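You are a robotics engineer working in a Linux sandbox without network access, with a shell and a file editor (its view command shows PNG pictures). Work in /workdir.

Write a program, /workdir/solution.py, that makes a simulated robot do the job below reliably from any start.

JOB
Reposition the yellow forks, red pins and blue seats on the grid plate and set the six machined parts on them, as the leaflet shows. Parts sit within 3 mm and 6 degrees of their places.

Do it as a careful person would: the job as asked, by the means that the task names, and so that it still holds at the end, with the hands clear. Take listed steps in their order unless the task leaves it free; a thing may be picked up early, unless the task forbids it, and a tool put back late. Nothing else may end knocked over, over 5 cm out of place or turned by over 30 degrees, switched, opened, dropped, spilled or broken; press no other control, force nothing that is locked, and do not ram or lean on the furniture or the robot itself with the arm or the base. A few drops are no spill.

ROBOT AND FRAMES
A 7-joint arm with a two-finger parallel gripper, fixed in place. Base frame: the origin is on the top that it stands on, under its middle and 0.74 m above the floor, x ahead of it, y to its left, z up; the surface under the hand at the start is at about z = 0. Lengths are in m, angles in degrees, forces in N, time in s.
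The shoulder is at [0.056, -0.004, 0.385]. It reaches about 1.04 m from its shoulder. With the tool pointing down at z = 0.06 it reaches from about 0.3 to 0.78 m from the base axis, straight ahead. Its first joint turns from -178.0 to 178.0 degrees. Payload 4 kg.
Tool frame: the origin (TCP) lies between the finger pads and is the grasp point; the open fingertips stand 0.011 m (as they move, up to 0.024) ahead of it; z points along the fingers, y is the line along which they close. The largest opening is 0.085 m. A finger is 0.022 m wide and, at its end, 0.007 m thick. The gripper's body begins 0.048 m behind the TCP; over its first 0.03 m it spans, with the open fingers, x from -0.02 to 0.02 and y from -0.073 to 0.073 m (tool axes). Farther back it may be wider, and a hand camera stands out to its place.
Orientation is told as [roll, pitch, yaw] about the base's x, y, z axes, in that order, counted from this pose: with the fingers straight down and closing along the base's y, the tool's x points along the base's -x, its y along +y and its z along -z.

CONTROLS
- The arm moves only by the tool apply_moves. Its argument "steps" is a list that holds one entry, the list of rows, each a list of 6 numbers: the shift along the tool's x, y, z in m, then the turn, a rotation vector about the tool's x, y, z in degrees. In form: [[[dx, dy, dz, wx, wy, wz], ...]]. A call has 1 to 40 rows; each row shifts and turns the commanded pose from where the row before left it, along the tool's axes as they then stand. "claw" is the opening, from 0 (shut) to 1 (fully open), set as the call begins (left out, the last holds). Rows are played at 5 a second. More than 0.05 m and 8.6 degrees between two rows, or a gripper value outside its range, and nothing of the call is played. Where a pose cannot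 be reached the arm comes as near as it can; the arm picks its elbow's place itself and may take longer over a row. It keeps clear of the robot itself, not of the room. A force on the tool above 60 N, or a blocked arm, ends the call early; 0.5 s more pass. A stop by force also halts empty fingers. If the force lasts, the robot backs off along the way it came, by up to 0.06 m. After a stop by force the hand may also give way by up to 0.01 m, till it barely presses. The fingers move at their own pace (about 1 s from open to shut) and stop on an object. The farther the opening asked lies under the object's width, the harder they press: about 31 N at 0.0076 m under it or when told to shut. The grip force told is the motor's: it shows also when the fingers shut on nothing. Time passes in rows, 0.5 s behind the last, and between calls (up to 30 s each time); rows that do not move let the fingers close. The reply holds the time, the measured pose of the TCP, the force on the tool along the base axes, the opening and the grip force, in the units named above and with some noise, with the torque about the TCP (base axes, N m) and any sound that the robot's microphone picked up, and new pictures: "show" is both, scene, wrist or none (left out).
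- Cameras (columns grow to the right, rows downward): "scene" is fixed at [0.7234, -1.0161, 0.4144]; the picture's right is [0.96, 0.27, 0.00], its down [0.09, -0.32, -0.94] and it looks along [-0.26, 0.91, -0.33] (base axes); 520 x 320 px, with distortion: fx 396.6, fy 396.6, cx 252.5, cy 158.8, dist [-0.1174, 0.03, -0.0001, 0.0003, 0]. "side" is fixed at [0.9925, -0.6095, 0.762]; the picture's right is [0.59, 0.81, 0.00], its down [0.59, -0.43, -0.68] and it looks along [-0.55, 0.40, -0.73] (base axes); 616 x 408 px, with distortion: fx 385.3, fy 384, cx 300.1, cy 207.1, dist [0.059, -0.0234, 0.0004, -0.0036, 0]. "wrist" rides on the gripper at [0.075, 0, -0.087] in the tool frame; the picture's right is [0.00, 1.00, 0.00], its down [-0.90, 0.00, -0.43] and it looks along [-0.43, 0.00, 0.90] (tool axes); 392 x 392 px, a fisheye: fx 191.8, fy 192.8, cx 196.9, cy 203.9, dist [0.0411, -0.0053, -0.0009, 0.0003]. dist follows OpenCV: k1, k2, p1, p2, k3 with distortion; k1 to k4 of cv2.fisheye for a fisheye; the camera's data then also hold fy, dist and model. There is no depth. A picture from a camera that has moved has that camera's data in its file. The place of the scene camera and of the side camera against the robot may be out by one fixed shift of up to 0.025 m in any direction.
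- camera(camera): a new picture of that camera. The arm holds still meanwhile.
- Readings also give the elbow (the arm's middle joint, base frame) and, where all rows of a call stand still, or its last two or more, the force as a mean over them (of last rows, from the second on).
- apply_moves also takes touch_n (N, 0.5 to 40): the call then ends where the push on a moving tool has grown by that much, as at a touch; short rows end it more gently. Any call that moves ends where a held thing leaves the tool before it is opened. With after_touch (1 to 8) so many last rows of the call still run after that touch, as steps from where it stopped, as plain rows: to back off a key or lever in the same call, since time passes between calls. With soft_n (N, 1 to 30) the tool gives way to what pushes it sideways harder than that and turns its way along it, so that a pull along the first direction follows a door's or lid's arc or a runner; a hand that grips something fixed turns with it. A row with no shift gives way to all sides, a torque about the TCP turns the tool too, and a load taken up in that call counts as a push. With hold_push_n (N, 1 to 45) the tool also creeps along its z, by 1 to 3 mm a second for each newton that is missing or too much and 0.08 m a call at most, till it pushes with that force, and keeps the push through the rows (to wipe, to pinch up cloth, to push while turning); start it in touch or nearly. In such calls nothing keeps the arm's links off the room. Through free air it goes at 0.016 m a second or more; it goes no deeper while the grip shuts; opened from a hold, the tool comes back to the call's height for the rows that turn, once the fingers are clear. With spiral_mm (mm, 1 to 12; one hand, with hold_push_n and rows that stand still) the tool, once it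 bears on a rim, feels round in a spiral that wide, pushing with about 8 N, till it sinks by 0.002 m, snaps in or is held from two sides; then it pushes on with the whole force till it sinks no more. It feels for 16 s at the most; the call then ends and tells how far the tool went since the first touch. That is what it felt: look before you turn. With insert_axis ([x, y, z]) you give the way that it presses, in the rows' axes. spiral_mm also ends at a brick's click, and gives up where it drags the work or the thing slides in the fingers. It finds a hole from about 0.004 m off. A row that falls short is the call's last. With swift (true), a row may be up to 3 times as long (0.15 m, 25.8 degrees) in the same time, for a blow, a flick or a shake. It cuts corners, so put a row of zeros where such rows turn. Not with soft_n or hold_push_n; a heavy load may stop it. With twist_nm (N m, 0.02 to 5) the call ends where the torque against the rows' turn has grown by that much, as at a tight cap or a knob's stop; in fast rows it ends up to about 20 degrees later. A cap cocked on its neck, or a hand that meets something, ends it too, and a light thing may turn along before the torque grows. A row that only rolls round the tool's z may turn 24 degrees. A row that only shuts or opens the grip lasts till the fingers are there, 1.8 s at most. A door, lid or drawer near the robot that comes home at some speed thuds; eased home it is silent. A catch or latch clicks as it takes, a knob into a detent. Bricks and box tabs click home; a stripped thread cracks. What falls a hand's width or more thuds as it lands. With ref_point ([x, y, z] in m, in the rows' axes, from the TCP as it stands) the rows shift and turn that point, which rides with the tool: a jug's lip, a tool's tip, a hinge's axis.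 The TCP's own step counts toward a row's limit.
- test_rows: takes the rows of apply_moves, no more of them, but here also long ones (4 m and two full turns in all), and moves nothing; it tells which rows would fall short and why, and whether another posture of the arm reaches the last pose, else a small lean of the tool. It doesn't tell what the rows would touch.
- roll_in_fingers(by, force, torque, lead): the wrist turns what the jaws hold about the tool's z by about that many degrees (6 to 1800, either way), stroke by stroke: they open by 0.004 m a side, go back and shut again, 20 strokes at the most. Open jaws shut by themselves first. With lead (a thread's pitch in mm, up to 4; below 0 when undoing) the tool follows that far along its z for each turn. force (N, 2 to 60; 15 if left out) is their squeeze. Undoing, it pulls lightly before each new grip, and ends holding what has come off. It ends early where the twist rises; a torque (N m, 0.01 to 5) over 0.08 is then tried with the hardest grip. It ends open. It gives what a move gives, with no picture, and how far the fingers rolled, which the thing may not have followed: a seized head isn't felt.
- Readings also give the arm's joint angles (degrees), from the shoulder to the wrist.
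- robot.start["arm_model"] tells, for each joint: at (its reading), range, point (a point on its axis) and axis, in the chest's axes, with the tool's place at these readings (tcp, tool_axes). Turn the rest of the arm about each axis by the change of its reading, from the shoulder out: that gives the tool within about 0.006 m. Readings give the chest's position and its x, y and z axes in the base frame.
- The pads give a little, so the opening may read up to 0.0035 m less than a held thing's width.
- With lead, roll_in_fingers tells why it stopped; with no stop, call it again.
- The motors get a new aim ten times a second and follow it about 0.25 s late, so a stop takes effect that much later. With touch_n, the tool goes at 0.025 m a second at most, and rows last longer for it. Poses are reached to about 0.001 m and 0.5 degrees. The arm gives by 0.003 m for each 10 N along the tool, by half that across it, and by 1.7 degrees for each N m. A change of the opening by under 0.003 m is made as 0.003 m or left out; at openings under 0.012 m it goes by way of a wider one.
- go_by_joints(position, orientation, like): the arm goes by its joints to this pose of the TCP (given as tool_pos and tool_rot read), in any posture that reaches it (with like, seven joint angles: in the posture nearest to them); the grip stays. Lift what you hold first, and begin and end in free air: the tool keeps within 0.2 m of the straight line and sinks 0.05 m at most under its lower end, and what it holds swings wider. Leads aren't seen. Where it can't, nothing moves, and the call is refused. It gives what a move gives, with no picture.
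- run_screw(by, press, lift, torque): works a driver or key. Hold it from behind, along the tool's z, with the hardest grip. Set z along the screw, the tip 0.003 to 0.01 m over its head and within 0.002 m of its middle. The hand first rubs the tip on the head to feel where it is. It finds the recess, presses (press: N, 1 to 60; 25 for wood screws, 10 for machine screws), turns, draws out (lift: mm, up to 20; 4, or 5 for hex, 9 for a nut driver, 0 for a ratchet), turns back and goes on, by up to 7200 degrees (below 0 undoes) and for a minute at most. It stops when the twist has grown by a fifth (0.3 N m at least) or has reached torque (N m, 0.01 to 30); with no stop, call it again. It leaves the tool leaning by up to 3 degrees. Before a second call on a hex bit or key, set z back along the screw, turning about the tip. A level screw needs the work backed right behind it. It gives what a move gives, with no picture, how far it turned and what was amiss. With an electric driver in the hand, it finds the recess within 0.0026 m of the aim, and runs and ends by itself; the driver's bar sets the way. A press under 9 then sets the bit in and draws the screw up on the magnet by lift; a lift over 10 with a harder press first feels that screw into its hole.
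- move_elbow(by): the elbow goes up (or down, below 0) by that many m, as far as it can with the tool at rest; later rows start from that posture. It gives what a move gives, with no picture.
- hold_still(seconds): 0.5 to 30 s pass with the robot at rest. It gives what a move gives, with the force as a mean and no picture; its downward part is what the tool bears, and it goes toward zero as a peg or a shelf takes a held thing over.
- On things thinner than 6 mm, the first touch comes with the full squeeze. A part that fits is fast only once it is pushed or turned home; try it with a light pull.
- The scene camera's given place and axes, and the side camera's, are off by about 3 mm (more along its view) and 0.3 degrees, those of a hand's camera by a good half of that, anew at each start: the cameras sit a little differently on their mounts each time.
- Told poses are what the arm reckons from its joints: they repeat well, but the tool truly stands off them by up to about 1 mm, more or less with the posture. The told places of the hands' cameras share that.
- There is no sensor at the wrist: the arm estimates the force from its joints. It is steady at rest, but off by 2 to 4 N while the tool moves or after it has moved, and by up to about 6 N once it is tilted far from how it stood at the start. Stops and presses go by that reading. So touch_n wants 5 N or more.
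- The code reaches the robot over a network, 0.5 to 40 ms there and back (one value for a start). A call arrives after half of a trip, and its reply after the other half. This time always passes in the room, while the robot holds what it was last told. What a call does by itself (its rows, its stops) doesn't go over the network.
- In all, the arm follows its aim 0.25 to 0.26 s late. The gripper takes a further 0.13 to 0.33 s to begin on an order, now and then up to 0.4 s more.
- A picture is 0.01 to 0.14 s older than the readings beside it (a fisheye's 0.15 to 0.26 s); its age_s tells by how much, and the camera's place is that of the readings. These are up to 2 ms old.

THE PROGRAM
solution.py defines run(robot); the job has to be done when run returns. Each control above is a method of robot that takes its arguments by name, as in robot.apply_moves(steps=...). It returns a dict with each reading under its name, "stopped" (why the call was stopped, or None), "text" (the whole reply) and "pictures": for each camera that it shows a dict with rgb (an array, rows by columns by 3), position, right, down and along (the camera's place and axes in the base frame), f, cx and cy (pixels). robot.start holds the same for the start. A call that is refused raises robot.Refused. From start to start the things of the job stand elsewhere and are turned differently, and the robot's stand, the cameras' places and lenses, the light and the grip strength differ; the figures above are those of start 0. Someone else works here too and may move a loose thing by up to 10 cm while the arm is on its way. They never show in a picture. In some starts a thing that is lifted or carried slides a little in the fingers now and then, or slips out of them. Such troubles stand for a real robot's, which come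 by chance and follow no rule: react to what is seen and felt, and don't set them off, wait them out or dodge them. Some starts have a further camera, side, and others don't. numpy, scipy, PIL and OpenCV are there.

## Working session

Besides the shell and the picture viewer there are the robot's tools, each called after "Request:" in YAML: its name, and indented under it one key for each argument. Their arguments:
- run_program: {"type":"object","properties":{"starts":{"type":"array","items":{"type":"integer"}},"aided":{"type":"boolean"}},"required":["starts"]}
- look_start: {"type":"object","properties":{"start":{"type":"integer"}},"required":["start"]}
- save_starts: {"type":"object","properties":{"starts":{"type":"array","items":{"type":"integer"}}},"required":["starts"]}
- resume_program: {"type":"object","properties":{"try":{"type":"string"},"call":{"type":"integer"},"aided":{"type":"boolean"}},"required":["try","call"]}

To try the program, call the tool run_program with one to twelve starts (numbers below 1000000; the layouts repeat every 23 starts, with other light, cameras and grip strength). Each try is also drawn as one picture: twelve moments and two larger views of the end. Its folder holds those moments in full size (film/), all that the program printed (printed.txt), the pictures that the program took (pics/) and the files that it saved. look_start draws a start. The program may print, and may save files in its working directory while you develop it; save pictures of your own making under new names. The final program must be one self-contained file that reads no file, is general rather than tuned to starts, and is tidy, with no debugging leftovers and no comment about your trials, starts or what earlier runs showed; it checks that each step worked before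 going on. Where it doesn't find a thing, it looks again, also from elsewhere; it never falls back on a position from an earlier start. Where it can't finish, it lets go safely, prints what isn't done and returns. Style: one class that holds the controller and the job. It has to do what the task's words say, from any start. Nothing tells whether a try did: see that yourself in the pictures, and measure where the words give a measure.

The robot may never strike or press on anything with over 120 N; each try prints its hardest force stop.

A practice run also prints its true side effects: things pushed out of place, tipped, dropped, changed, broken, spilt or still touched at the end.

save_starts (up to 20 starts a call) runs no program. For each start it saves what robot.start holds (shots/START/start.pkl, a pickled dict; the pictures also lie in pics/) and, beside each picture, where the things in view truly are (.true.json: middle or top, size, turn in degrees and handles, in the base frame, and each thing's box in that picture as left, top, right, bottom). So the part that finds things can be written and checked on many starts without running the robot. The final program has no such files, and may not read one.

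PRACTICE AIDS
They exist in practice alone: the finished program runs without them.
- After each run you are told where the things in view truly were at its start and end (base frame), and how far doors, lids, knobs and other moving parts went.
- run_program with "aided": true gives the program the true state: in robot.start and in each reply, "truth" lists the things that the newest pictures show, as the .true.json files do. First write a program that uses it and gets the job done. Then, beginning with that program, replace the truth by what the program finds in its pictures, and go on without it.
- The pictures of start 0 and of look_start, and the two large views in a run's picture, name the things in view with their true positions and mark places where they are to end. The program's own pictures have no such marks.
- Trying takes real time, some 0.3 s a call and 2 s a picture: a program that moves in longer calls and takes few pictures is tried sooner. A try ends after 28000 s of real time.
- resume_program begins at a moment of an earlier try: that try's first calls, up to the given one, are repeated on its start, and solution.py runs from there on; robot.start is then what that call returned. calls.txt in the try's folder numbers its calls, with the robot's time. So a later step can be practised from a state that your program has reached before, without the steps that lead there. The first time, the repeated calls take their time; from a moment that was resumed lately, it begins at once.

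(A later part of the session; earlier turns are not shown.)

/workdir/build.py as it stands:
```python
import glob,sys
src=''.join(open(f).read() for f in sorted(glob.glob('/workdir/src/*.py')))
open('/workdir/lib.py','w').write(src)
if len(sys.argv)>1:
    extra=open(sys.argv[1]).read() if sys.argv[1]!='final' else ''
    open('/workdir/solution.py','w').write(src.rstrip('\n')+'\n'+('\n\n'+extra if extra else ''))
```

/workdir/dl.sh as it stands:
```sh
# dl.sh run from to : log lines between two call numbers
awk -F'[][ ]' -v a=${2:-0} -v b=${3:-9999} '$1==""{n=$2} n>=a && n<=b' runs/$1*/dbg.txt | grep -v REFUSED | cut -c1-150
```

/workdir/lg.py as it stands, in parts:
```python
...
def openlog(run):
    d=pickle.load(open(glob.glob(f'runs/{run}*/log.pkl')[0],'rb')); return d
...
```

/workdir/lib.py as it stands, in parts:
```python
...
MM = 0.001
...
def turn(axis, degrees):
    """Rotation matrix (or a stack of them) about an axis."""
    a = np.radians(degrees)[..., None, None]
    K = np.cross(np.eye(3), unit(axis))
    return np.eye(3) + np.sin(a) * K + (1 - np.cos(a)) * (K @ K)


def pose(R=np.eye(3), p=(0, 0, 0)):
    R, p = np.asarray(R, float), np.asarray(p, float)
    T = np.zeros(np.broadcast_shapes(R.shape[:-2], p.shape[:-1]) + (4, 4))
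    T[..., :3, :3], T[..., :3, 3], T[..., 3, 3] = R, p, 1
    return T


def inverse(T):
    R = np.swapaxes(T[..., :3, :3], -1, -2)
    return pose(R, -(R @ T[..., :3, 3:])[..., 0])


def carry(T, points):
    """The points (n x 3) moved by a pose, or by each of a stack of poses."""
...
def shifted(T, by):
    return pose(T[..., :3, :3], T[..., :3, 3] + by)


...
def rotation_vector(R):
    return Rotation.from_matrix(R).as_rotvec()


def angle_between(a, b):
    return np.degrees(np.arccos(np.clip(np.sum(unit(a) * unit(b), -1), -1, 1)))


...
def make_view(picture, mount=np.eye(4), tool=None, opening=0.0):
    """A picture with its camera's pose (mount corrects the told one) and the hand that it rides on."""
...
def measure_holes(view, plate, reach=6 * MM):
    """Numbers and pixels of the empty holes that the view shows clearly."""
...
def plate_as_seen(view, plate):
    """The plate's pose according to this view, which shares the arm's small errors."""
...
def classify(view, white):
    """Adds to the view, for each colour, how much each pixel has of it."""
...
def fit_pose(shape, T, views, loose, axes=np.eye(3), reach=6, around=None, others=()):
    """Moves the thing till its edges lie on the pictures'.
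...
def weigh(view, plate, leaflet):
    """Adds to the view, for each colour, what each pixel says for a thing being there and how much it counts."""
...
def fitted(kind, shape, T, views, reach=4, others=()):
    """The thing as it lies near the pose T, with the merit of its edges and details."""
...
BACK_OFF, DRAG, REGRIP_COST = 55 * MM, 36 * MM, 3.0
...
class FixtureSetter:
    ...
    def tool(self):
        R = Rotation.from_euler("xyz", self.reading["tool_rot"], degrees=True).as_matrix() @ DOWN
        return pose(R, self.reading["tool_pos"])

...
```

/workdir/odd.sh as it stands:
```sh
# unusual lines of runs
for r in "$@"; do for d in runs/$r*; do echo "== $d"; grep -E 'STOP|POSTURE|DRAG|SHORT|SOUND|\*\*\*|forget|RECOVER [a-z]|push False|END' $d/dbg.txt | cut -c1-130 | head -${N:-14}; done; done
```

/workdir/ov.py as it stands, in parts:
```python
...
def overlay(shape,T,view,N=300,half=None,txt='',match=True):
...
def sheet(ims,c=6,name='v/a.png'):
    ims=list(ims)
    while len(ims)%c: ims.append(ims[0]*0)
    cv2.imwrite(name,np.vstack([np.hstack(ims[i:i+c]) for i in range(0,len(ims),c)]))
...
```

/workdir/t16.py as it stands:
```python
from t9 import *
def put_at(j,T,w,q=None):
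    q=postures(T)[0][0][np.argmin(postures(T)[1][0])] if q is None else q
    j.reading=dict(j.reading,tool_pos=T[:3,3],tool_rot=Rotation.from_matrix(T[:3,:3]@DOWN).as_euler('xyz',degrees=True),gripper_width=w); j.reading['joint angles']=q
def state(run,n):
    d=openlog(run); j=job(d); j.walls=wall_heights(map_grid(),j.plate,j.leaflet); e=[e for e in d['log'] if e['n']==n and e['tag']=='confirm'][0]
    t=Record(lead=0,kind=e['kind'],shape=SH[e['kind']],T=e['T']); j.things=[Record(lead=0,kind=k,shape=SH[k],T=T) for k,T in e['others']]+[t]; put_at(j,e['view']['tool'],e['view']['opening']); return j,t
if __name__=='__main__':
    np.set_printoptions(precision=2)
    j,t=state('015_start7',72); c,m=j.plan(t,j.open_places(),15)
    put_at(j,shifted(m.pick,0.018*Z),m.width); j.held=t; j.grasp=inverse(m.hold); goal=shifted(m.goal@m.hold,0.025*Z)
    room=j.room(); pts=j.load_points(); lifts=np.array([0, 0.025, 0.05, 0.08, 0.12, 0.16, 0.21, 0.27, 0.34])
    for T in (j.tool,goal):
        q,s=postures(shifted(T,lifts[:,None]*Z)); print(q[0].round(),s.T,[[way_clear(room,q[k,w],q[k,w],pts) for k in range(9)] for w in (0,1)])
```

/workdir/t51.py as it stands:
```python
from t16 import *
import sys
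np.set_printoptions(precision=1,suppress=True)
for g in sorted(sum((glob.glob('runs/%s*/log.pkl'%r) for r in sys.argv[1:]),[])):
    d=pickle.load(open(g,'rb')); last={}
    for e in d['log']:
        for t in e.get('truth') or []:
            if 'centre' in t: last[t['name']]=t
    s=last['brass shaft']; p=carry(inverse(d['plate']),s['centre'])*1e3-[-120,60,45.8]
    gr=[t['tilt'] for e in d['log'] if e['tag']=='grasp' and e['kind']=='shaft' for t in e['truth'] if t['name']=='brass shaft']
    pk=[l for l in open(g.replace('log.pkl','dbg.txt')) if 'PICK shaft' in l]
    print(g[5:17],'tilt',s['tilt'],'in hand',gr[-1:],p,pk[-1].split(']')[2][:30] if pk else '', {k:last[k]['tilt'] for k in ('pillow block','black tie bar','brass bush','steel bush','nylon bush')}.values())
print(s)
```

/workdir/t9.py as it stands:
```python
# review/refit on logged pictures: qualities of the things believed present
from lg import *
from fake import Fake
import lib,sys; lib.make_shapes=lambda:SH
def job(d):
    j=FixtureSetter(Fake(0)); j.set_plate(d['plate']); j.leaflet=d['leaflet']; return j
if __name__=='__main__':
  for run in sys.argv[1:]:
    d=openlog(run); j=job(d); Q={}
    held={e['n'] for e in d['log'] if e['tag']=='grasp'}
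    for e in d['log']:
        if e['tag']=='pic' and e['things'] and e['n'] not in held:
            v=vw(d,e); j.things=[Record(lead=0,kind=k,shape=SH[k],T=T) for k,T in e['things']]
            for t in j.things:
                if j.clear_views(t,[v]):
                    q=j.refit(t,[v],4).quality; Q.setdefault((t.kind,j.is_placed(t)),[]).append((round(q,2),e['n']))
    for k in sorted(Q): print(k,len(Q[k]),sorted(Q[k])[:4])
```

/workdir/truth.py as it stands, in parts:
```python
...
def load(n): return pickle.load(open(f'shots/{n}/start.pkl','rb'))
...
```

Request:
run_program:
  starts: [1015,1023,1032,239,262,110,111,112,113,114]
  aided: true

```text
start 1015: the program ran to its end; ended at 658 s after 343 calls; force stops 0; side effects: none; picture: runs/031_start1015/film.png
truly, at the start (base frame, m): yellow fork middle [0.221, 0.468, 0.018], turned 121.0 degrees; yellow fork middle [0.25, 0.241, 0.045], turned 180.0 degrees; red locating pin middle [0.168, 0.238, 0.024], turned -73.0 degrees; red locating pin middle [0.503, 0.078, 0.024], turned -12.0 degrees; red locating pin middle [0.466, 0.45, 0.024], turned 91.0 degrees; red locating pin middle [0.132, 0.392, 0.012], turned -56.0 degrees; blue seat middle [0.618, 0.446, 0.018], turned 2.0 degrees; blue seat middle [0.364, 0.379, 0.019], turned -2.0 degrees; blue seat middle [0.339, 0.069, 0.018], turned -19.0 degrees; brass shaft middle [0.82, 0.078, 0.012], turned 90.0 degrees; pillow block middle [0.7, 0.498, 0.022], turned -106.0 degrees; black tie bar middle [0.743, 0.208, 0.008], turned 166.0 degrees; brass bush middle [0.221, 0.376, 0.02], turned -17.0 degrees; steel bush middle [0.117, 0.431, 0.02], turned 7.0 degrees; nylon bush middle [0.098, 0.271, 0.02], turned -164.0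 degrees; leaflet middle [0.369, -0.088, 0.133], turned 179.0 degrees
truly, at the end (base frame, m): yellow fork middle [0.576, 0.155, 0.045], turned 90.0 degrees; yellow fork middle [0.464, 0.155, 0.045], turned -90.0 degrees; red locating pin middle [0.58, 0.305, 0.031], turned 80.0 degrees; red locating pin middle [0.461, 0.305, 0.031], turned -101.0 degrees; red locating pin middle [0.4, 0.245, 0.031], turned 121.0 degrees; red locating pin middle [0.521, 0.305, 0.031], turned 101.0 degrees; blue seat middle [0.22, 0.125, 0.025], turned -148.0 degrees; blue seat middle [0.28, 0.185, 0.025], turned 72.0 degrees; blue seat middle [0.34, 0.125, 0.025], turned 11.0 degrees; brass shaft middle [0.521, 0.154, 0.066], turned 180.0 degrees; pillow block middle [0.551, 0.306, 0.058], turned 0.0 degrees; black tie bar middle [0.431, 0.275, 0.044], turned -135.0 degrees; brass bush middle [0.34, 0.125, 0.052], turned -29.0 degrees; steel bush middle [0.28, 0.186, 0.052], turned 5.0 degrees; nylon bush middle [0.22, 0.125, 0.052], turned 167.0 degrees; leaflet middle [0.369, -0.088, 0.133], turned 179.0 degrees
All is in place.

start 1023: the program ran to its end; ended at 787 s after 371 calls; force stops 0; side effects: none; picture: runs/031_start1023/film.png
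truly, at the start (base frame, m): yellow fork middle [0.35, 0.251, 0.045], turned 180.0 degrees; yellow fork middle [0.35, 0.191, 0.045], turned 180.0 degrees; red locating pin middle [0.506, -0.001, 0.012], turned 178.0 degrees; red locating pin middle [0.543, 0.373, 0.024], turned -163.0 degrees; red locating pin middle [0.637, -0.007, 0.012], turned -180.0 degrees; red locating pin middle [0.269, 0.022, 0.024], turned 16.0 degrees; blue seat middle [0.453, -0.004, 0.019], turned 3.0 degrees; blue seat middle [0.735, -0.012, 0.018], turned -41.0 degrees; blue seat middle [0.301, 0.315, 0.018], turned -145.0 degrees; brass shaft middle [0.721, 0.317, 0.012], turned -175.0 degrees; pillow block middle [0.86, 0.103, 0.022], turned -15.0 degrees; black tie bar middle [0.772, 0.412, 0.008], turned -10.0 degrees; brass bush middle [0.382, 0.365, 0.02], turned 53.0 degrees; steel bush middle [0.253, 0.12, 0.02], turned 161.0 degrees; nylon bush middle [0.221, 0.329, 0.02], turned 145.0 degrees
truly, at the end (base frame, m): yellow fork middle [0.564, 0.105, 0.045], turned -90.0 degrees; yellow fork middle [0.676, 0.105, 0.045], turned 90.0 degrees; red locating pin middle [0.56, 0.255, 0.031], turned 153.0 degrees; red locating pin middle [0.62, 0.255, 0.031], turned -149.0 degrees; red locating pin middle [0.5, 0.195, 0.031], turned -72.0 degrees; red locating pin middle [0.68, 0.254, 0.031], turned 169.0 degrees; blue seat middle [0.38, 0.135, 0.025], turned -97.0 degrees; blue seat middle [0.32, 0.075, 0.025], turned -178.0 degrees; blue seat middle [0.44, 0.075, 0.025], turned -171.0 degrees; brass shaft middle [0.621, 0.104, 0.066], turned 180.0 degrees; pillow block middle [0.65, 0.255, 0.058], turned 0.0 degrees; black tie bar middle [0.531, 0.226, 0.044], turned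 -135.0 degrees; brass bush middle [0.44, 0.076, 0.052], turned -172.0 degrees; steel bush middle [0.38, 0.136, 0.052], turned -95.0 degrees; nylon bush middle [0.321, 0.076, 0.052], turned 59.0 degrees; leaflet middle [0.432, -0.123, 0.133], turned 178.0 degrees
All is in place.

start 1032: the program ran to its end; ended at 706 s after 358 calls; force stops 0; side effects: none; picture: runs/031_start1032/film.png
truly, at the start (base frame, m): yellow fork middle [0.448, 0.479, 0.018], turned -37.0 degrees; yellow fork middle [0.074, 0.362, 0.018], turned 13.0 degrees; red locating pin middle [0.602, 0.057, 0.024], turned -172.0 degrees; red locating pin middle [0.604, 0.414, 0.024], turned -174.0 degrees; red locating pin middle [0.528, 0.04, 0.012], turned -4.0 degrees; red locating pin middle [0.224, 0.365, 0.024], turned -99.0 degrees; blue seat middle [0.745, 0.259, 0.018], turned 74.0 degrees; blue seat middle [0.282, 0.363, 0.018], turned -176.0 degrees; blue seat middle [0.602, 0.386, 0.019], turned -177.0 degrees; brass shaft middle [0.698, 0.117, 0.012], turned -118.0 degrees; pillow block middle [0.853, 0.173, 0.022], turned -17.0 degrees; black tie bar middle [0.779, 0.339, 0.008], turned 12.0 degrees; brass bush middle [0.507, 0.391, 0.02], turned -5.0 degrees; steel bush middle [0.164, 0.088, 0.02], turned 144.0 degrees; nylon bush middle [0.304, 0.046, 0.02], turned 148.0 degrees
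truly, at the end (base frame, m): yellow fork middle [0.514, 0.155, 0.045], turned -90.0 degrees; yellow fork middle [0.626, 0.155, 0.045], turned 90.0 degrees; red locating pin middle [0.51, 0.305, 0.031], turned 49.0 degrees; red locating pin middle [0.63, 0.305, 0.031], turned -84.0 degrees; red locating pin middle [0.45, 0.245, 0.031], turned 41.0 degrees; red locating pin middle [0.57, 0.305, 0.031], turned 81.0 degrees; blue seat middle [0.27, 0.125, 0.025], turned -131.0 degrees; blue seat middle [0.33, 0.185, 0.025], turned 169.0 degrees; blue seat middle [0.39, 0.125, 0.025], turned 42.0 degrees; brass shaft middle [0.571, 0.154, 0.066], turned 180.0 degrees; pillow block middle [0.601, 0.306, 0.058], turned 0.0 degrees; black tie bar middle [0.481, 0.276, 0.044], turned 45.0 degrees; brass bush middle [0.391, 0.125, 0.052], turned 40.0 degrees; steel bush middle [0.329, 0.186, 0.052], turned -95.0 degrees; nylon bush middle [0.271, 0.126, 0.052], turned -135.0 degrees; leaflet middle [0.58, -0.087, 0.133], turned 177.0 degrees
All is in place.

start 239: the program ran to its end; ended at 704 s after 345 calls; force stops 0; side effects: none; picture: runs/031_start239/film.png
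truly, at the start (base frame, m): yellow fork middle [0.75, 0.199, 0.045], turned 0.0 degrees; yellow fork middle [0.98, 0.1, 0.018], turned -56.0 degrees; red locating pin middle [0.311, 0.239, 0.024], turned -14.0 degrees; red locating pin middle [0.316, 0.158, 0.024], turned 7.0 degrees; red locating pin middle [0.532, 0.114, 0.012], turned 175.0 degrees; red locating pin middle [0.643, 0.124, 0.024], turned 92.0 degrees; blue seat middle [0.578, 0.429, 0.018], turned 40.0 degrees; blue seat middle [0.196, 0.391, 0.018], turned -12.0 degrees; blue seat middle [0.738, 0.446, 0.019], turned 6.0 degrees; brass shaft middle [0.218, 0.256, 0.012], turned -168.0 degrees; pillow block middle [0.299, 0.384, 0.022], turned -145.0 degrees; black tie bar middle [0.577, 0.049, 0.008], turned -61.0 degrees; brass bush middle [0.785, 0.046, 0.02], turned 150.0 degrees; steel bush middle [0.671, 0.075, 0.02], turned 81.0 degrees; nylon bush middle [0.855, 0.204, 0.02], turned 170.0 degrees
truly, at the end (base frame, m): yellow fork middle [0.536, 0.346, 0.045], turned 90.0 degrees; yellow fork middle [0.424, 0.345, 0.045], turned -90.0 degrees; red locating pin middle [0.48, 0.196, 0.031], turned -15.0 degrees; red locating pin middle [0.42, 0.196, 0.031], turned -24.0 degrees; red locating pin middle [0.54, 0.195, 0.031], turned -92.0 degrees; red locating pin middle [0.6, 0.255, 0.031], turned -29.0 degrees; blue seat middle [0.78, 0.376, 0.025], turned -21.0 degrees; blue seat middle [0.66, 0.375, 0.025], turned 92.0 degrees; blue seat middle [0.72, 0.316, 0.025], turned -34.0 degrees; brass shaft middle [0.481, 0.346, 0.066], turned -180.0 degrees; pillow block middle [0.45, 0.196, 0.058], turned 179.0 degrees; black tie bar middle [0.569, 0.225, 0.044], turned -135.0 degrees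; brass bush middle [0.66, 0.375, 0.052], turned 92.0 degrees; steel bush middle [0.72, 0.316, 0.052], turned 82.0 degrees; nylon bush middle [0.78, 0.376, 0.052], turned 172.0 degrees; leaflet middle [0.726, 0.591, 0.133], turned -2.0 degrees
All is in place.

start 262: the program ran to its end; ended at 781 s after 385 calls; force stops 0; side effects: none; picture: runs/031_start262/film.png
truly, at the start (base frame, m): yellow fork middle [0.75, 0.199, 0.045], turned 0.0 degrees; yellow fork middle [0.98, 0.099, 0.018], turned -56.0 degrees; red locating pin middle [0.311, 0.239, 0.024], turned -14.0 degrees; red locating pin middle [0.316, 0.158, 0.024], turned 7.0 degrees; red locating pin middle [0.532, 0.114, 0.012], turned 175.0 degrees; red locating pin middle [0.643, 0.124, 0.024], turned 92.0 degrees; blue seat middle [0.578, 0.429, 0.018], turned 40.0 degrees; blue seat middle [0.196, 0.391, 0.018], turned -12.0 degrees; blue seat middle [0.738, 0.445, 0.019], turned 6.0 degrees; brass shaft middle [0.218, 0.256, 0.012], turned -168.0 degrees; pillow block middle [0.299, 0.384, 0.022], turned -145.0 degrees; black tie bar middle [0.577, 0.049, 0.008], turned -61.0 degrees; brass bush middle [0.785, 0.046, 0.02], turned 150.0 degrees; steel bush middle [0.671, 0.075, 0.02], turned 81.0 degrees; nylon bush middle [0.855, 0.204, 0.02], turned 170.0 degrees
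truly, at the end (base frame, m): yellow fork middle [0.536, 0.345, 0.045], turned 90.0 degrees; yellow fork middle [0.424, 0.345, 0.045], turned -90.0 degrees; red locating pin middle [0.48, 0.195, 0.031], turned -14.0 degrees; red locating pin middle [0.42, 0.195, 0.031], turned -24.0 degrees; red locating pin middle [0.54, 0.195, 0.031], turned -93.0 degrees; red locating pin middle [0.6, 0.255, 0.031], turned -29.0 degrees; blue seat middle [0.78, 0.375, 0.025], turned -21.0 degrees; blue seat middle [0.66, 0.375, 0.025], turned 94.0 degrees; blue seat middle [0.72, 0.315, 0.025], turned -36.0 degrees; brass shaft middle [0.48, 0.346, 0.066], turned 0.0 degrees; pillow block middle [0.45, 0.195, 0.058], turned 180.0 degrees; black tie bar middle [0.571, 0.225, 0.044], turned 45.0 degrees; brass bush middle [0.66, 0.376, 0.052], turned 91.0 degrees; steel bush middle [0.721, 0.315, 0.052], turned 80.0 degrees; nylon bush middle [0.781, 0.376, 0.052], turned 171.0 degrees; leaflet middle [0.726, 0.59, 0.133], turned -2.0 degrees
All is in place.

start 110: the program ran to its end; ended at 676 s after 332 calls; force stops 0; side effects: none; picture: runs/031_start110/film.png
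truly, at the start (base frame, m): yellow fork middle [0.577, -0.43, 0.018], turned -40.0 degrees; yellow fork middle [0.365, -0.19, 0.027], turned -28.0 degrees; red locating pin middle [0.384, 0.013, 0.024], turned 166.0 degrees; red locating pin middle [0.69, -0.055, 0.012], turned 136.0 degrees; red locating pin middle [0.567, 0.031, 0.024], turned 174.0 degrees; red locating pin middle [0.493, -0.285, 0.024], turned 170.0 degrees; blue seat middle [0.321, 0.151, 0.018], turned 76.0 degrees; blue seat middle [0.484, 0.135, 0.019], turned -146.0 degrees; blue seat middle [0.259, -0.152, 0.018], turned 134.0 degrees; brass shaft middle [0.346, 0.068, 0.012], turned 43.0 degrees; pillow block middle [0.185, -0.071, 0.022], turned -89.0 degrees; black tie bar middle [0.259, 0.011, 0.008], turned -31.0 degrees; brass bush middle [0.646, -0.543, 0.02], turned -87.0 degrees; steel bush middle [0.84, -0.341, 0.02], turned -55.0 degrees; nylon bush middle [0.398, -0.348, 0.02], turned 115.0 degrees; leaflet middle [0.718, 0.087, 0.133], turned -44.0 degrees
truly, at the end (base frame, m): yellow fork middle [0.473, 0.015, 0.045], turned -135.0 degrees; yellow fork middle [0.553, -0.065, 0.045], turned 45.0 degrees; red locating pin middle [0.365, -0.089, 0.031], turned 147.0 degrees; red locating pin middle [0.534, -0.173, 0.031], turned 49.0 degrees; red locating pin middle [0.45, -0.173, 0.031], turned 72.0 degrees; red locating pin middle [0.407, -0.131, 0.031], turned -66.0 degrees; blue seat middle [0.746, -0.216, 0.025], turned -72.0 degrees; blue seat middle [0.662, -0.216, 0.025], turned -139.0 degrees; blue seat middle [0.662, -0.131, 0.025], turned 55.0 degrees; brass shaft middle [0.513, -0.024, 0.066], turned -45.0 degrees; pillow block middle [0.387, -0.11,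 0.058], turned -45.0 degrees; black tie bar middle [0.493, -0.173, 0.044], turned 0.0 degrees; brass bush middle [0.662, -0.13, 0.052], turned -87.0 degrees; steel bush middle [0.662, -0.215, 0.052], turned -72.0 degrees; nylon bush middle [0.747, -0.216, 0.052], turned 40.0 degrees; leaflet middle [0.718, 0.087, 0.133], turned -44.0 degrees
All is in place.

start 111: the program ran to its end; ended at 851 s after 437 calls; force stops 0; side effects: none; picture: runs/031_start111/film.png
truly, at the start (base frame, m): yellow fork middle [0.606, 0.032, 0.018], turned -143.0 degrees; yellow fork middle [0.7, 0.209, 0.045], turned 0.0 degrees; red locating pin middle [0.294, 0.058, 0.024], turned 33.0 degrees; red locating pin middle [0.313, 0.14, 0.024], turned -72.0 degrees; red locating pin middle [0.625, -0.06, 0.012], turned 168.0 degrees; red locating pin middle [0.884, 0.214, 0.024], turned 17.0 degrees; blue seat middle [0.42, 0.083, 0.018], turned 60.0 degrees; blue seat middle [0.37, 0.401, 0.019], turned 178.0 degrees; blue seat middle [0.291, 0.255, 0.019], turned 91.0 degrees; brass shaft middle [0.093, 0.331, 0.012], turned 91.0 degrees; pillow block middle [0.406, 0.013, 0.022], turned 16.0 degrees; black tie bar middle [0.218, 0.294, 0.008], turned 120.0 degrees; brass bush middle [0.784, 0.202, 0.02], turned 135.0 degrees; steel bush middle [0.744, -0.039, 0.02], turned 135.0 degrees; nylon bush middle [0.753, 0.096, 0.02], turned -167.0 degrees; leaflet middle [0.664, 0.476, 0.133], turned 2.0 degrees
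truly, at the end (base frame, m): yellow fork middle [0.374, 0.296, 0.045], turned -90.0 degrees; yellow fork middle [0.486, 0.295, 0.045], turned 90.0 degrees; red locating pin middle [0.37, 0.145, 0.031], turned -10.0 degrees; red locating pin middle [0.43, 0.145, 0.031], turned -73.0 degrees; red locating pin middle [0.55, 0.205, 0.031], turned -19.0 degrees; red locating pin middle [0.49, 0.145, 0.031], turned -13.0 degrees; blue seat middle [0.61, 0.325, 0.025], turned -42.0 degrees; blue seat middle [0.67, 0.266, 0.025], turned 123.0 degrees; blue seat middle [0.73, 0.325, 0.025], turned -5.0 degrees; brass shaft middle [0.43, 0.295, 0.066], turned 0.0 degrees; pillow block middle [0.401, 0.146, 0.058], turned 0.0 degrees; black tie bar middle [0.52, 0.175, 0.044], turned 45.0 degrees; brass bush middle [0.61, 0.325, 0.052], turned 135.0 degrees; steel bush middle [0.671, 0.266, 0.052], turned 90.0 degrees; nylon bush middle [0.731, 0.325, 0.052], turned -76.0 degrees; leaflet middle [0.664, 0.476, 0.133], turned 2.0 degrees
Trying again: the fork slipped.
Trying again: the pin slipped.
Trying again: the steel bush slipped.
Trying again: the grip on the steel bush failed.
Trying again: the grip on the steel bush failed.
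All is in place.

start 112: the program ran to its end; ended at 890 s after 426 calls; force stops 0; side effects: none; picture: runs/031_start112/film.png
truly, at the start (base frame, m): yellow fork middle [0.448, 0.479, 0.018], turned -37.0 degrees; yellow fork middle [0.074, 0.362, 0.018], turned 13.0 degrees; red locating pin middle [0.602, 0.057, 0.024], turned -172.0 degrees; red locating pin middle [0.604, 0.414, 0.024], turned -174.0 degrees; red locating pin middle [0.528, 0.04, 0.012], turned -4.0 degrees; red locating pin middle [0.224, 0.365, 0.024], turned -99.0 degrees; blue seat middle [0.745, 0.259, 0.018], turned 74.0 degrees; blue seat middle [0.282, 0.363, 0.018], turned -176.0 degrees; blue seat middle [0.602, 0.386, 0.019], turned -177.0 degrees; brass shaft middle [0.698, 0.117, 0.012], turned -118.0 degrees; pillow block middle [0.853, 0.173, 0.022], turned -17.0 degrees; black tie bar middle [0.779, 0.339, 0.008], turned 12.0 degrees; brass bush middle [0.507, 0.391, 0.02], turned -5.0 degrees; steel bush middle [0.164, 0.088, 0.02], turned 144.0 degrees; nylon bush middle [0.304, 0.046, 0.02], turned 148.0 degrees; leaflet middle [0.58, -0.087, 0.133], turned 177.0 degrees
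truly, at the end (base frame, m): yellow fork middle [0.514, 0.155, 0.045], turned -90.0 degrees; yellow fork middle [0.626, 0.155, 0.045], turned 90.0 degrees; red locating pin middle [0.571, 0.305, 0.031], turned 53.0 degrees; red locating pin middle [0.631, 0.305, 0.031], turned -80.0 degrees; red locating pin middle [0.45, 0.245, 0.031], turned 42.0 degrees; red locating pin middle [0.51, 0.305, 0.031], turned 145.0 degrees; blue seat middle [0.27, 0.125, 0.025], turned -136.0 degrees; blue seat middle [0.33, 0.185, 0.025], turned 116.0 degrees; blue seat middle [0.39, 0.125, 0.025], turned 39.0 degrees; brass shaft middle [0.571, 0.155, 0.066], turned -180.0 degrees; pillow block middle [0.601, 0.306, 0.058], turned 0.0 degrees; black tie bar middle [0.481, 0.275, 0.044], turned 45.0 degrees; brass bush middle [0.39, 0.125, 0.052], turned 35.0 degrees; steel bush middle [0.329, 0.186, 0.052], turned -96.0 degrees; nylon bush middle [0.271, 0.126, 0.052], turned -137.0 degrees; leaflet middle [0.58, -0.087, 0.133], turned 177.0 degrees
Trying again: the fork slipped.
Trying again: the fork slipped.
Trying again: the fork slipped.
All is in place.

start 113: the program ran to its end; ended at 724 s after 361 calls; force stops 0; side effects: none; picture: runs/031_start113/film.png
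truly, at the start (base frame, m): yellow fork middle [0.399, 0.363, 0.011], turned 174.0 degrees; yellow fork middle [0.35, 0.191, 0.045], turned 180.0 degrees; red locating pin middle [0.732, 0.072, 0.024], turned -100.0 degrees; red locating pin middle [0.261, 0.25, 0.024], turned -155.0 degrees; red locating pin middle [0.633, 0.332, 0.024], turned -128.0 degrees; red locating pin middle [0.695, -0.019, 0.012], turned 10.0 degrees; blue seat middle [0.76, 0.168, 0.019], turned -84.0 degrees; blue seat middle [0.953, 0.261, 0.018], turned 89.0 degrees; blue seat middle [0.55, 0.327, 0.019], turned 0.0 degrees; brass shaft middle [0.903, 0.012, 0.012], turned 54.0 degrees; pillow block middle [0.859, 0.313, 0.022], turned 111.0 degrees; black tie bar middle [0.772, -0.033, 0.008], turned 11.0 degrees; brass bush middle [0.266, 0.126, 0.02], turned -106.0 degrees; steel bush middle [0.547, 0.015, 0.02], turned 59.0 degrees; nylon bush middle [0.322, 0.398, 0.02], turned 69.0 degrees; leaflet middle [0.467, -0.148, 0.133], turned 175.0 degrees
truly, at the end (base frame, m): yellow fork middle [0.676, 0.105, 0.045], turned 90.0 degrees; yellow fork middle [0.564, 0.105, 0.045], turned -90.0 degrees; red locating pin middle [0.68, 0.255, 0.031], turned -161.0 degrees; red locating pin middle [0.62, 0.255, 0.031], turned 12.0 degrees; red locating pin middle [0.56, 0.255, 0.031], turned -67.0 degrees; red locating pin middle [0.5, 0.195, 0.031], turned 62.0 degrees; blue seat middle [0.381, 0.135, 0.025], turned 102.0 degrees; blue seat middle [0.44, 0.075, 0.025], turned 1.0 degrees; blue seat middle [0.32, 0.075, 0.025], turned -123.0 degrees; brass shaft middle [0.62, 0.105, 0.066], turned 180.0 degrees; pillow block middle [0.65, 0.255, 0.058], turned 180.0 degrees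; black tie bar middle [0.529, 0.225, 0.044], turned 45.0 degrees; brass bush middle [0.439, 0.076, 0.052], turned -47.0 degrees; steel bush middle [0.381, 0.136, 0.052], turned 177.0 degrees; nylon bush middle [0.321, 0.076, 0.052], turned 66.0 degrees; leaflet middle [0.467, -0.148, 0.133], turned 175.0 degrees
Trying again: the grip on the tie bar failed.
All is in place.

start 114: the program ran to its end; ended at 945 s after 489 calls; force stops 0; side effects: none; picture: runs/031_start114/film.png
truly, at the start (base frame, m): yellow fork middle [0.25, 0.301, 0.045], turned 180.0 degrees; yellow fork middle [0.454, 0.422, 0.018], turned -14.0 degrees; red locating pin middle [0.268, 0.421, 0.024], turned -93.0 degrees; red locating pin middle [0.416, 0.459, 0.024], turned -22.0 degrees; red locating pin middle [0.266, 0.463, 0.024], turned -91.0 degrees; red locating pin middle [0.328, 0.396, 0.012], turned 2.0 degrees; blue seat middle [0.363, 0.052, 0.019], turned -180.0 degrees; blue seat middle [0.519, 0.044, 0.019], turned -177.0 degrees; blue seat middle [0.625, 0.071, 0.018], turned 58.0 degrees; brass shaft middle [0.703, 0.384, 0.012], turned -164.0 degrees; pillow block middle [0.653, 0.27, 0.022], turned 87.0 degrees; black tie bar middle [0.781, 0.25, 0.008], turned 56.0 degrees; brass bush middle [0.197, 0.438, 0.02], turned 171.0 degrees; steel bush middle [-0.003, 0.275, 0.02], turned 113.0 degrees; nylon bush middle [0.135, 0.204, 0.02], turned 162.0 degrees
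truly, at the end (base frame, m): yellow fork middle [0.464, 0.154, 0.045], turned -90.0 degrees; yellow fork middle [0.576, 0.155, 0.045], turned 90.0 degrees; red locating pin middle [0.58, 0.305, 0.031], turned 131.0 degrees; red locating pin middle [0.46, 0.305, 0.031], turned -41.0 degrees; red locating pin middle [0.52, 0.305, 0.031], turned -42.0 degrees; red locating pin middle [0.4, 0.245, 0.031], turned 131.0 degrees; blue seat middle [0.34, 0.125, 0.025], turned -176.0 degrees; blue seat middle [0.28, 0.185, 0.025], turned 4.0 degrees; blue seat middle [0.22, 0.125, 0.025], turned 128.0 degrees; brass shaft middle [0.52, 0.154, 0.066], turned -179.0 degrees; pillow block middle [0.551, 0.306, 0.058], turned -180.0 degrees; black tie bar middle [0.431, 0.275, 0.044], turned -135.0 degrees; brass bush middle [0.341, 0.126, 0.052], turned -159.0 degrees; steel bush middle [0.281, 0.186, 0.052], turned 98.0 degrees; nylon bush middle [0.22, 0.124, 0.052], turned 132.0 degrees; leaflet middle [0.448, -0.087, 0.133], turned -179.0 degrees
Trying again: the fork slipped.
Trying again: the pin slipped.
All is in place.
```

```bash
cd /workdir && python3 build.py final; export OMP_NUM_THREADS=1 OPENBLAS_NUM_THREADS=1; python3 t51.py 031 | cut -c1-170; sh odd.sh 031; sh dl.sh 031_start1015 0 100
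```

```text
031_start101 tilt 60 in hand [61] [-1.   0.4  0.2]  tilt 31 w 24 open 34 -> ['A3' dict_values([0, 0, 0, 0, 0])
031_start102 tilt 1 in hand [0] [-0.6  1.5  0.2]  tilt 8 w 28 open 47 -> ['A3', dict_values([0, 0, 0, 0, 0])
031_start103 tilt 1 in hand [1] [-0.5  1.1  0.2]  tilt 6 w 28 open 37 -> ['A3', dict_values([0, 0, 0, 0, 0])
031_start110 tilt 4 in hand [0] [0.8 0.3 0.4]  tilt 15 w 28 open 37 -> ['A3' dict_values([0, 0, 0, 0, 0])
031_start111 tilt 0 in hand [0] [ 0.5 -0.4  0.4]  tilt 7 w 28 open 37 -> ['A3', dict_values([0, 0, 0, 0, 0])
031_start112 tilt 2 in hand [0] [-1.1  0.5  0.2]  tilt 0 w 28 open 37 -> ['A3', dict_values([0, 0, 0, 0, 0])
031_start113 tilt 60 in hand [60] [-0.2  0.6  0.2]  tilt 31 w 24 open 34 -> ['A3' dict_values([0, 0, 0, 0, 0])
031_start114 tilt 2 in hand [0] [-0.1  0.7  0.2]  tilt 11 w 28 open 37 -> ['A3' dict_values([0, 0, 0, 0, 0])
031_start239 tilt 1 in hand [0] [1.2 0.  0.2]  tilt 15 w 28 open 37 -> ['A3' dict_values([0, 0, 0, 0, 0])
031_start262 tilt 1 in hand [1] [0.1 0.5 0.3]  tilt 11 w 28 open 37 -> ['A3' dict_values([0, 0, 0, 0, 0])
{'name': 'brass shaft', 'centre': [0.48, 0.346, 0.066], 'size': [0.12, 0.028, 0.024], 'yaw': 0.0, 'tilt': 1, 'foot_top_z': [0.054, 0.078]}
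== runs/031_start1015
*** All is in place.
[343 t658] END real 1146 cpu 132
== runs/031_start1023
[41 t98] STOP apply_moves stopped in row 5: it sank and bears again, or is held from two sides; the commanded pose i
[177 t409] STOP apply_moves stopped in row 5: it sank and bears again, or is held from two sides; the commanded pose i
*** All is in place.
[371 t787] END real 1294 cpu 142
== runs/031_start1032
*** All is in place.
[358 t706] END real 1218 cpu 136
== runs/031_start110
[47 t127] POSTURE [ 28.3  34.5  -0.4 131.9 -17.   -4.1  90.5] [ 27.7  34.5  -1.4 131.6 -27.5  -3.8 101. ]
*** All is in place.
[332 t676] END real 1124 cpu 123
== runs/031_start111
[36 t101] forget fork [582.9  62.   22. ]
[49 t131] STOP apply_moves stopped in row 4: the held thing left the tool; the commanded pose is now the measured one
*** Trying again: the fork slipped.
[49 t133] RECOVER fork 0.0445
[50 t134] forget fork [502.8  31.6  22. ]
[98 t221] STOP apply_moves stopped in row 5: it sank and bears again, or is held from two sides; the commanded pose i
[114 t247] STOP apply_moves stopped in row 2: the held thing left the tool; the commanded pose is now the measured one
*** Trying again: the pin slipped.
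[114 t249] RECOVER pin 0.0
[115 t250] forget pin [629.5 -36.   11.8]
[331 t646] STOP go_by_joints the held thing left the tool; the commanded pose is now the measured one
*** Trying again: the steel bush slipped.
[331 t648] RECOVER steel bush 0.0
[332 t650] forget steel bush [743.  -39.5  -0. ]
== runs/031_start112
[33 t95] STOP apply_moves stopped in row 4: the held thing left the tool; the commanded pose is now the measured one
*** Trying again: the fork slipped.
[33 t97] RECOVER fork 0.0076
[34 t98] forget fork [424.9 448.7  22. ]
[48 t123] forget fork [423.6 447.5  22. ]
[121 t269] STOP go_by_joints the held thing left the tool; the commanded pose is now the measured one
[121 t269] POSTURE [ 28.2  45.9   0.9  86.2  -1.1  48.1 -68.7] [ 15.7  49.9   0.   76.1  -0.   54.  -15.6]
*** Trying again: the fork slipped.
[121 t273] RECOVER fork 0.0439
[122 t274] forget fork [419.2 306.3   6.5]
[140 t310] STOP go_by_joints the held thing left the tool; the commanded pose is now the measured one
[140 t310] POSTURE [ 12.6  58.   -5.6  62.   -0.4  72.3 -23.1] [ 12.8  72.6   0.   32.6  -4.9  96.7 -12.3]
*** Trying again: the fork slipped.
[140 t317] RECOVER fork 0.0455
== runs/031_start113
[257 t545] forget tie bar [770.9 -33.   -0. ]
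*** Trying again: the grip on the tie bar failed.
*** All is in place.
[361 t724] END real 1196 cpu 137
== runs/031_start114
[76 t176] STOP go_by_joints the held thing left the tool; the commanded pose is now the measured one
*** Trying again: the fork slipped.
[76 t180] RECOVER fork 0.0
[77 t182] forget fork [248.5 304.9   6.5]
[207 t432] STOP go_by_joints the held thing left the tool; the commanded pose is now the measured one
*** Trying again: the pin slipped.
[207 t435] RECOVER pin 0.0
[208 t436] forget pin [265.4 462.   -0.3]
*** All is in place.
[489 t946] END real 1686 cpu 191
== runs/031_start239
[234 t514] STOP apply_moves stopped in row 5: it sank and bears again, or is held from two sides; the commanded pose i
*** All is in place.
[345 t704] END real 1211 cpu 131
== runs/031_start262
[240 t536] STOP apply_moves stopped in row 5: it sank and bears again, or is held from two sides; the commanded pose i
*** All is in place.
[385 t780] END real 1347 cpu 142
[32 t99] confirm fork q 0.68 moved 0.8 0.4 err [-0.4 -0.  -0.2] tilt 90/90  
[32 t99] PICK fork [253.  487.4  22. ] tilt 7 w 68 open 78 -> bench tilt 8
[41 t115] lowered [282.5 488.   19.7] [ 0.2 -0.2  1. ]
[42 t115] confirm fork q 0.73 moved 1.2 0.4 err [-0.3  0.2 -0.2] tilt 90/90  
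[47 t128] confirm fork q 0.79 moved 0.8 0.0 err [-0.7 -0.5 -0.2] tilt 90/90  
[47 t128] PICK fork [321.1 487.3  22. ] tilt 60 w 68 open 78 -> ['A3', 'A4'] tilt 30
[58 t150] grasp w 67.9 [-0.3  0.8  0.8] [-0.4  0.3  0.1] err [-0.6 -1.4  0.8] tilt 0/0
[60 t155] push True 5.3s [0.1 0.2 0.3] F [-2.6 -1.8  6.6]
[64 t159] confirm fork q 0.83 moved 0.6 0.4 err [-0.2 -0.6 -0.2] tilt 0/0 PLACED 
[66 t165] confirm fork q 0.81 moved 1.9 0.0 err [-1.7 -0.7 -0.7] tilt 0/0  
[66 t165] PICK fork [248.3 244.5   6.5] tilt 30 w 14 open 23 -> ['C3', 'C4'] tilt 30
[74 t178] grasp w 13.9 [0.7 0.6 0. ] [0.4 0.4 0. ] err [ 0.3 -1.7  0.2] tilt 0/0
[76 t182] push True 3.9s [ 0.1 -1.1 -0.7] F [-2.6 -2.7  6.1]
[80 t186] confirm fork q 0.85 moved 1.0 0.3 err [ 0.2 -0.5 -0.2] tilt 0/0 PLACED 
[84 t193] confirm pin q 0.56 moved 0.1 2.3 err [-0.1 -0.1 -0.2] tilt 90/90  lead 0.54
[86 t199] confirm pin q 0.54 moved 0.8 3.8 err [ 0.6 -0.4 -0.2] tilt 90/90  
[86 t199] PICK pin [151.5 405.4  11.8] tilt 0 w 46 open 56 -> bench tilt 0
[97 t220] lowered [707.8  96.   23.8] [0.1 0.6 0.4]
[98 t220] confirm pin q 0.58 moved 1.3 4.0 err [ 0.1 -0.9 -0.2] tilt 90/90  
```

```bash
cd /workdir && cat > pv.py <<'EOF'
# views from the saved pictures of a run without log; calibration from a logged run of the same start
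from t16 import *
import json
np.set_printoptions(precision=1,suppress=True)
def pic(run,n,d,opening=0.085):
    js=json.load(open(f'runs/{run}/pics/{n:03d}_wrist.json')); js['rgb']=cv2.imread(f'runs/{run}/pics/{n:03d}_wrist.png')[...,::-1]
    e=d['log'][0]['view']; cam=inverse(e['tool'])@e['told']
    v=make_view(js,d['mount']); v.tool=v.told@inverse(cam); v.opening=opening
    classify(v,d['white']); weigh(v,d['plate'],d['leaflet']); return v
EOF
cat > t53.py <<'EOF'
from pv import *
d=openlog('031_start1015'); run='029_start1015'; sh=SH['fork']; P=d['plate']
v=pic(run,95,d,0.078); j=job(d)
T0=[T for k,T in d['log'][8]['things'] if k=='fork' and T[2,2]>0.9][0]
f=fitted('fork',sh,T0,[v],6); print('before',f.quality,f.T[:3,3]*1e3)
g0=inverse(v.tool@pose(p=BACK_OFF*Z))@f.T; print('gripped',g0[:3,3]*1e3,Rotation.from_matrix(g0[:3,:3]).as_euler('xyz',degrees=True))
ims=[]
for n in (104,106,112,118,120,126,132):
    v=pic(run,n,d,0.068); pl=plate_as_seen(v,P); axes=v.tool[:3,:3]; pivot=v.tool@pose(p=10*MM*Z)
    print(n,'holes',len(measure_holes(v,P,4*MM)[0]),'plate shift',(pl-P)[:3,3]*1e3,'tool tilt %.1f'%angle_between(v.tool[:3,2],-Z))
    fits=[fit_pose(sh,v.tool@g0,[v],(1.5,1.5,.6,.7,.7,1),axes,4)]+[fit_pose(sh,shifted(pivot@pose(turn(Y,a))@inverse(pivot)@v.tool@g0,-s*MM*Z),[v],(4,.7,4,2,6,2),axes,6) for a in (0,-12,12) for s in (0,5,10)]
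    for k,(T,q) in enumerate(fits):
        if k==0 or q>max(x[1] for x in fits)-0.03:
            g=inverse(v.tool)@T; L=inverse(pl)@T
            print('   ',k,'q %.2f'%q,(carry(g,sh.middle)-carry(g0,sh.middle))*1e3,np.degrees(rotation_vector(g[:3,:3]@g0[:3,:3].T)),'| on plate',L[:3,3]*1e3,Rotation.from_matrix(L[:3,:3]).as_euler('xyz',degrees=True))
    ims.append(overlay(sh,max(fits,key=lambda f:f[1])[0],v,330,txt=str(n)))
sheet(ims,4)
EOF
export OMP_NUM_THREADS=1 OPENBLAS_NUM_THREADS=1; rm -f v/a.png; python3 t53.py
```

```text
Traceback (most recent call last):
  File "/workdir/t53.py", line 4, in <module>
    T0=[T for k,T in d['log'][8]['things'] if k=='fork' and T[2,2]>0.9][0]
                     ~~~~~~~~~~~^^^^^^^^^^
KeyError: 'things'
```

```bash
cd /workdir && sed -i "s/d\['log'\]\[8\]\['things'\]/d['log'][7]['things']/" t53.py && export OMP_NUM_THREADS=1 OPENBLAS_NUM_THREADS=1; python3 t53.py
```

```text
before 0.8901087696232609 [250.5 243.8   6.5]
gripped [22.9  0.4 37.5] [165.1  -0.  -90. ]
104 holes 6 plate shift [-0.1 -0.3  0.4] tool tilt 14.9
    0 q 0.51 [ 0.3 -0.2 -0. ] [-0.3  0.1  0.1] | on plate [-179.7   59.9   18.5] [ -0.1   0.4 -89.8]
    1 q 0.59 [ 2.2 -0.2 -1.6] [-0.6 -5.9 -0.2] | on plate [-177.8   60.    19.2] [  5.9   0.5 -89.4]
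    2 q 0.59 [ 2.1 -0.2 -1.5] [-0.6 -6.  -0.2] | on plate [-177.8   60.    19.2] [  5.9   0.6 -89.4]
    4 q 0.59 [ 2.3 -0.3 -1.6] [-0.7 -6.3 -0.2] | on plate [-177.7   60.1   19.3] [  6.3   0.6 -89.4]
    5 q 0.59 [ 2.8 -0.5 -2.1] [-1.2 -8.1 -0.3] | on plate [-177.2   60.1   19.6] [  8.1   1.1 -89.1]
106 holes 4 plate shift [-0.1 -0.8  0. ] tool tilt 9.0
    0 q 0.47 [ 0.4 -0.3 -0.1] [-0.5  0.1 -0.1] | on plate [-181.8   60.3   18.4] [ -6.   -0.1 -90.8]
    1 q 0.55 [ 2.1 -0.2 -1.6] [-0.5 -5.8 -0.2] | on plate [-180.    60.3   18.9] [ -0.1  -0.  -90.7]
    2 q 0.55 [ 2.1 -0.2 -1.5] [-0.5 -5.8 -0.2] | on plate [-179.9   60.3   18.8] [ -0.2  -0.1 -90.7]
    4 q 0.55 [ 2.2 -0.2 -1.6] [-0.5 -6.2 -0.2] | on plate [-179.8   60.3   18.9] [  0.2  -0.1 -90.7]
    5 q 0.55 [ 2.3 -0.3 -1.7] [-0.7 -6.4 -0.2] | on plate [-179.7   60.3   18.9] [  0.5   0.1 -90.6]
    7 q 0.53 [ 1.6 -0.  -1.2] [-0.1 -4.2  0. ] | on plate [-180.5   60.3   18.7] [ -1.8  -0.5 -91. ]
112 holes 5 plate shift [ 0.1 -0.6 -0.1] tool tilt 9.5
    0 q 0.48 [ 0.4 -0.3 -0.1] [-0.5  0.1 -0. ] | on plate [-181.9   59.8   18.5] [ -5.5  -0.2 -90.2]
    1 q 0.57 [ 2.1 -0.3 -1.6] [-0.7 -5.7 -0.2] | on plate [-180.    59.9   19. ] [  0.3  -0.1 -90. ]
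    2 q 0.57 [ 2.2 -0.3 -1.6] [-0.8 -6.  -0.2] | on plate [-179.9   59.9   19.1] [  0.6   0.  -90. ]
    4 q 0.56 [ 2.3 -0.3 -1.7] [-0.8 -6.4 -0.2] | on plate [-179.8   59.9   19.1] [  0.9   0.  -90. ]
    5 q 0.56 [ 2.3 -0.4 -1.7] [-0.8 -6.4 -0.2] | on plate [-179.8   59.9   19.1] [  1.    0.1 -90. ]
    7 q 0.55 [ 1.9 -0.1 -1.4] [-0.4 -4.9 -0. ] | on plate [-180.3   59.9   18.9] [ -0.5  -0.3 -90.2]
118 holes 5 plate shift [ 0.2 -0.5  0.1] tool tilt 8.6
    0 q 0.48 [ 0.4 -0.2 -0.1] [-0.3  0.   0. ] | on plate [-181.9   60.4   18.8] [ -6.4  -0.5 -90.5]
    1 q 0.54 [ 1.8  0.  -1.1] [ 0.  -4.6  0.1] | on plate [-180.3   60.4   19.1] [ -1.8  -0.8 -90.6]
    2 q 0.55 [ 1.9 -0.1 -1.3] [-0.2 -5.3 -0. ] | on plate [-180.1   60.5   19.1] [ -1.1  -0.6 -90.5]
    4 q 0.54 [ 2.2 -0.2 -1.6] [-0.5 -6.  -0.1] | on plate [-179.9   60.5   19.3] [ -0.4  -0.4 -90.3]
    5 q 0.54 [ 2.3 -0.3 -1.6] [-0.6 -6.3 -0.2] | on plate [-179.8   60.5   19.4] [ -0.1  -0.2 -90.3]
120 holes 8 plate shift [-0.7 -0.5  0.6] tool tilt 6.6
    0 q 0.52 [ 0.4 -0.   0.1] [-0.1  0.2  0. ] | on plate [ -2.1 -60.6  17. ] [ -8.6  -1.3 -90.8]
    1 q 0.52 [0.1 0.  0.3] [0.  1.3 0.1] | on plate [ -2.6 -60.6  17. ] [ -9.8  -1.4 -90.9]
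    2 q 0.52 [0.  0.  0.5] [0.  1.5 0.1] | on plate [ -2.6 -60.6  16.9] [-10.   -1.4 -90.9]
    4 q 0.55 [ 1.9  0.1 -1.1] [ 0.2 -5.4  0.1] | on plate [ -0.2 -60.7  17.2] [ -3.1  -1.6 -90.9]
    5 q 0.54 [ 2.   0.1 -1.1] [ 0.1 -5.7  0.1] | on plate [ -0.1 -60.7  17.2] [ -2.8  -1.5 -90.9]
    7 q 0.53 [-0.2  0.   0.7] [0.1 2.7 0.1] | on plate [ -3.  -60.6  16.9] [-11.1  -1.5 -90.9]
    8 q 0.53 [-0.3  0.1  0.8] [0.1 2.8 0.2] | on plate [ -3.1 -60.6  16.8] [-11.3  -1.5 -91. ]
    9 q 0.52 [-0.3  0.1  0.9] [0.2 2.8 0.2] | on plate [ -3.  -60.6  16.8] [-11.3  -1.6 -91. ]
126 holes 8 plate shift [-0.4 -0.5 -0. ] tool tilt 2.0
    0 q 0.52 [ 0.3 -0.   0.1] [ 0.   0.2 -0. ] | on plate [ -4.  -60.   18.4] [-13.2  -0.2 -90. ]
    1 q 0.54 [0.  0.1 0.4] [0.3 1.4 0.1] | on plate [ -4.5 -60.   18.3] [-14.4  -0.4 -90.1]
    3 q 0.54 [ 0.9  0.2 -0.6] [ 0.6 -1.6  0.3] | on plate [ -3.4 -60.1  18.6] [-11.4  -0.8 -90.3]
    5 q 0.56 [ 1.3  0.1 -0.9] [ 0.3 -3.4  0.2] | on plate [ -2.8 -60.   18.5] [ -9.5  -0.5 -90.2]
132 holes 8 plate shift [-0.2 -0.4  0.2] tool tilt 5.7
    0 q 0.53 [ 0.3 -0.   0.1] [-0.1  0.2  0. ] | on plate [ -2.8 -60.2  18.1] [ -9.6  -1.3 -90.5]
    4 q 0.56 [ 1.7  0.  -1.1] [ 0.1 -4.9  0.1] | on plate [ -1.1 -60.2  18.3] [ -4.6  -1.5 -90.5]
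    5 q 0.56 [ 1.7  0.  -1. ] [ 0.1 -5.   0.1] | on plate [ -1.  -60.2  18.2] [ -4.4  -1.5 -90.5]
    7 q 0.53 [-0.2 -0.   0.7] [0.1 2.5 0.1] | on plate [ -3.7 -60.2  18. ] [-11.9  -1.5 -90.5]
```

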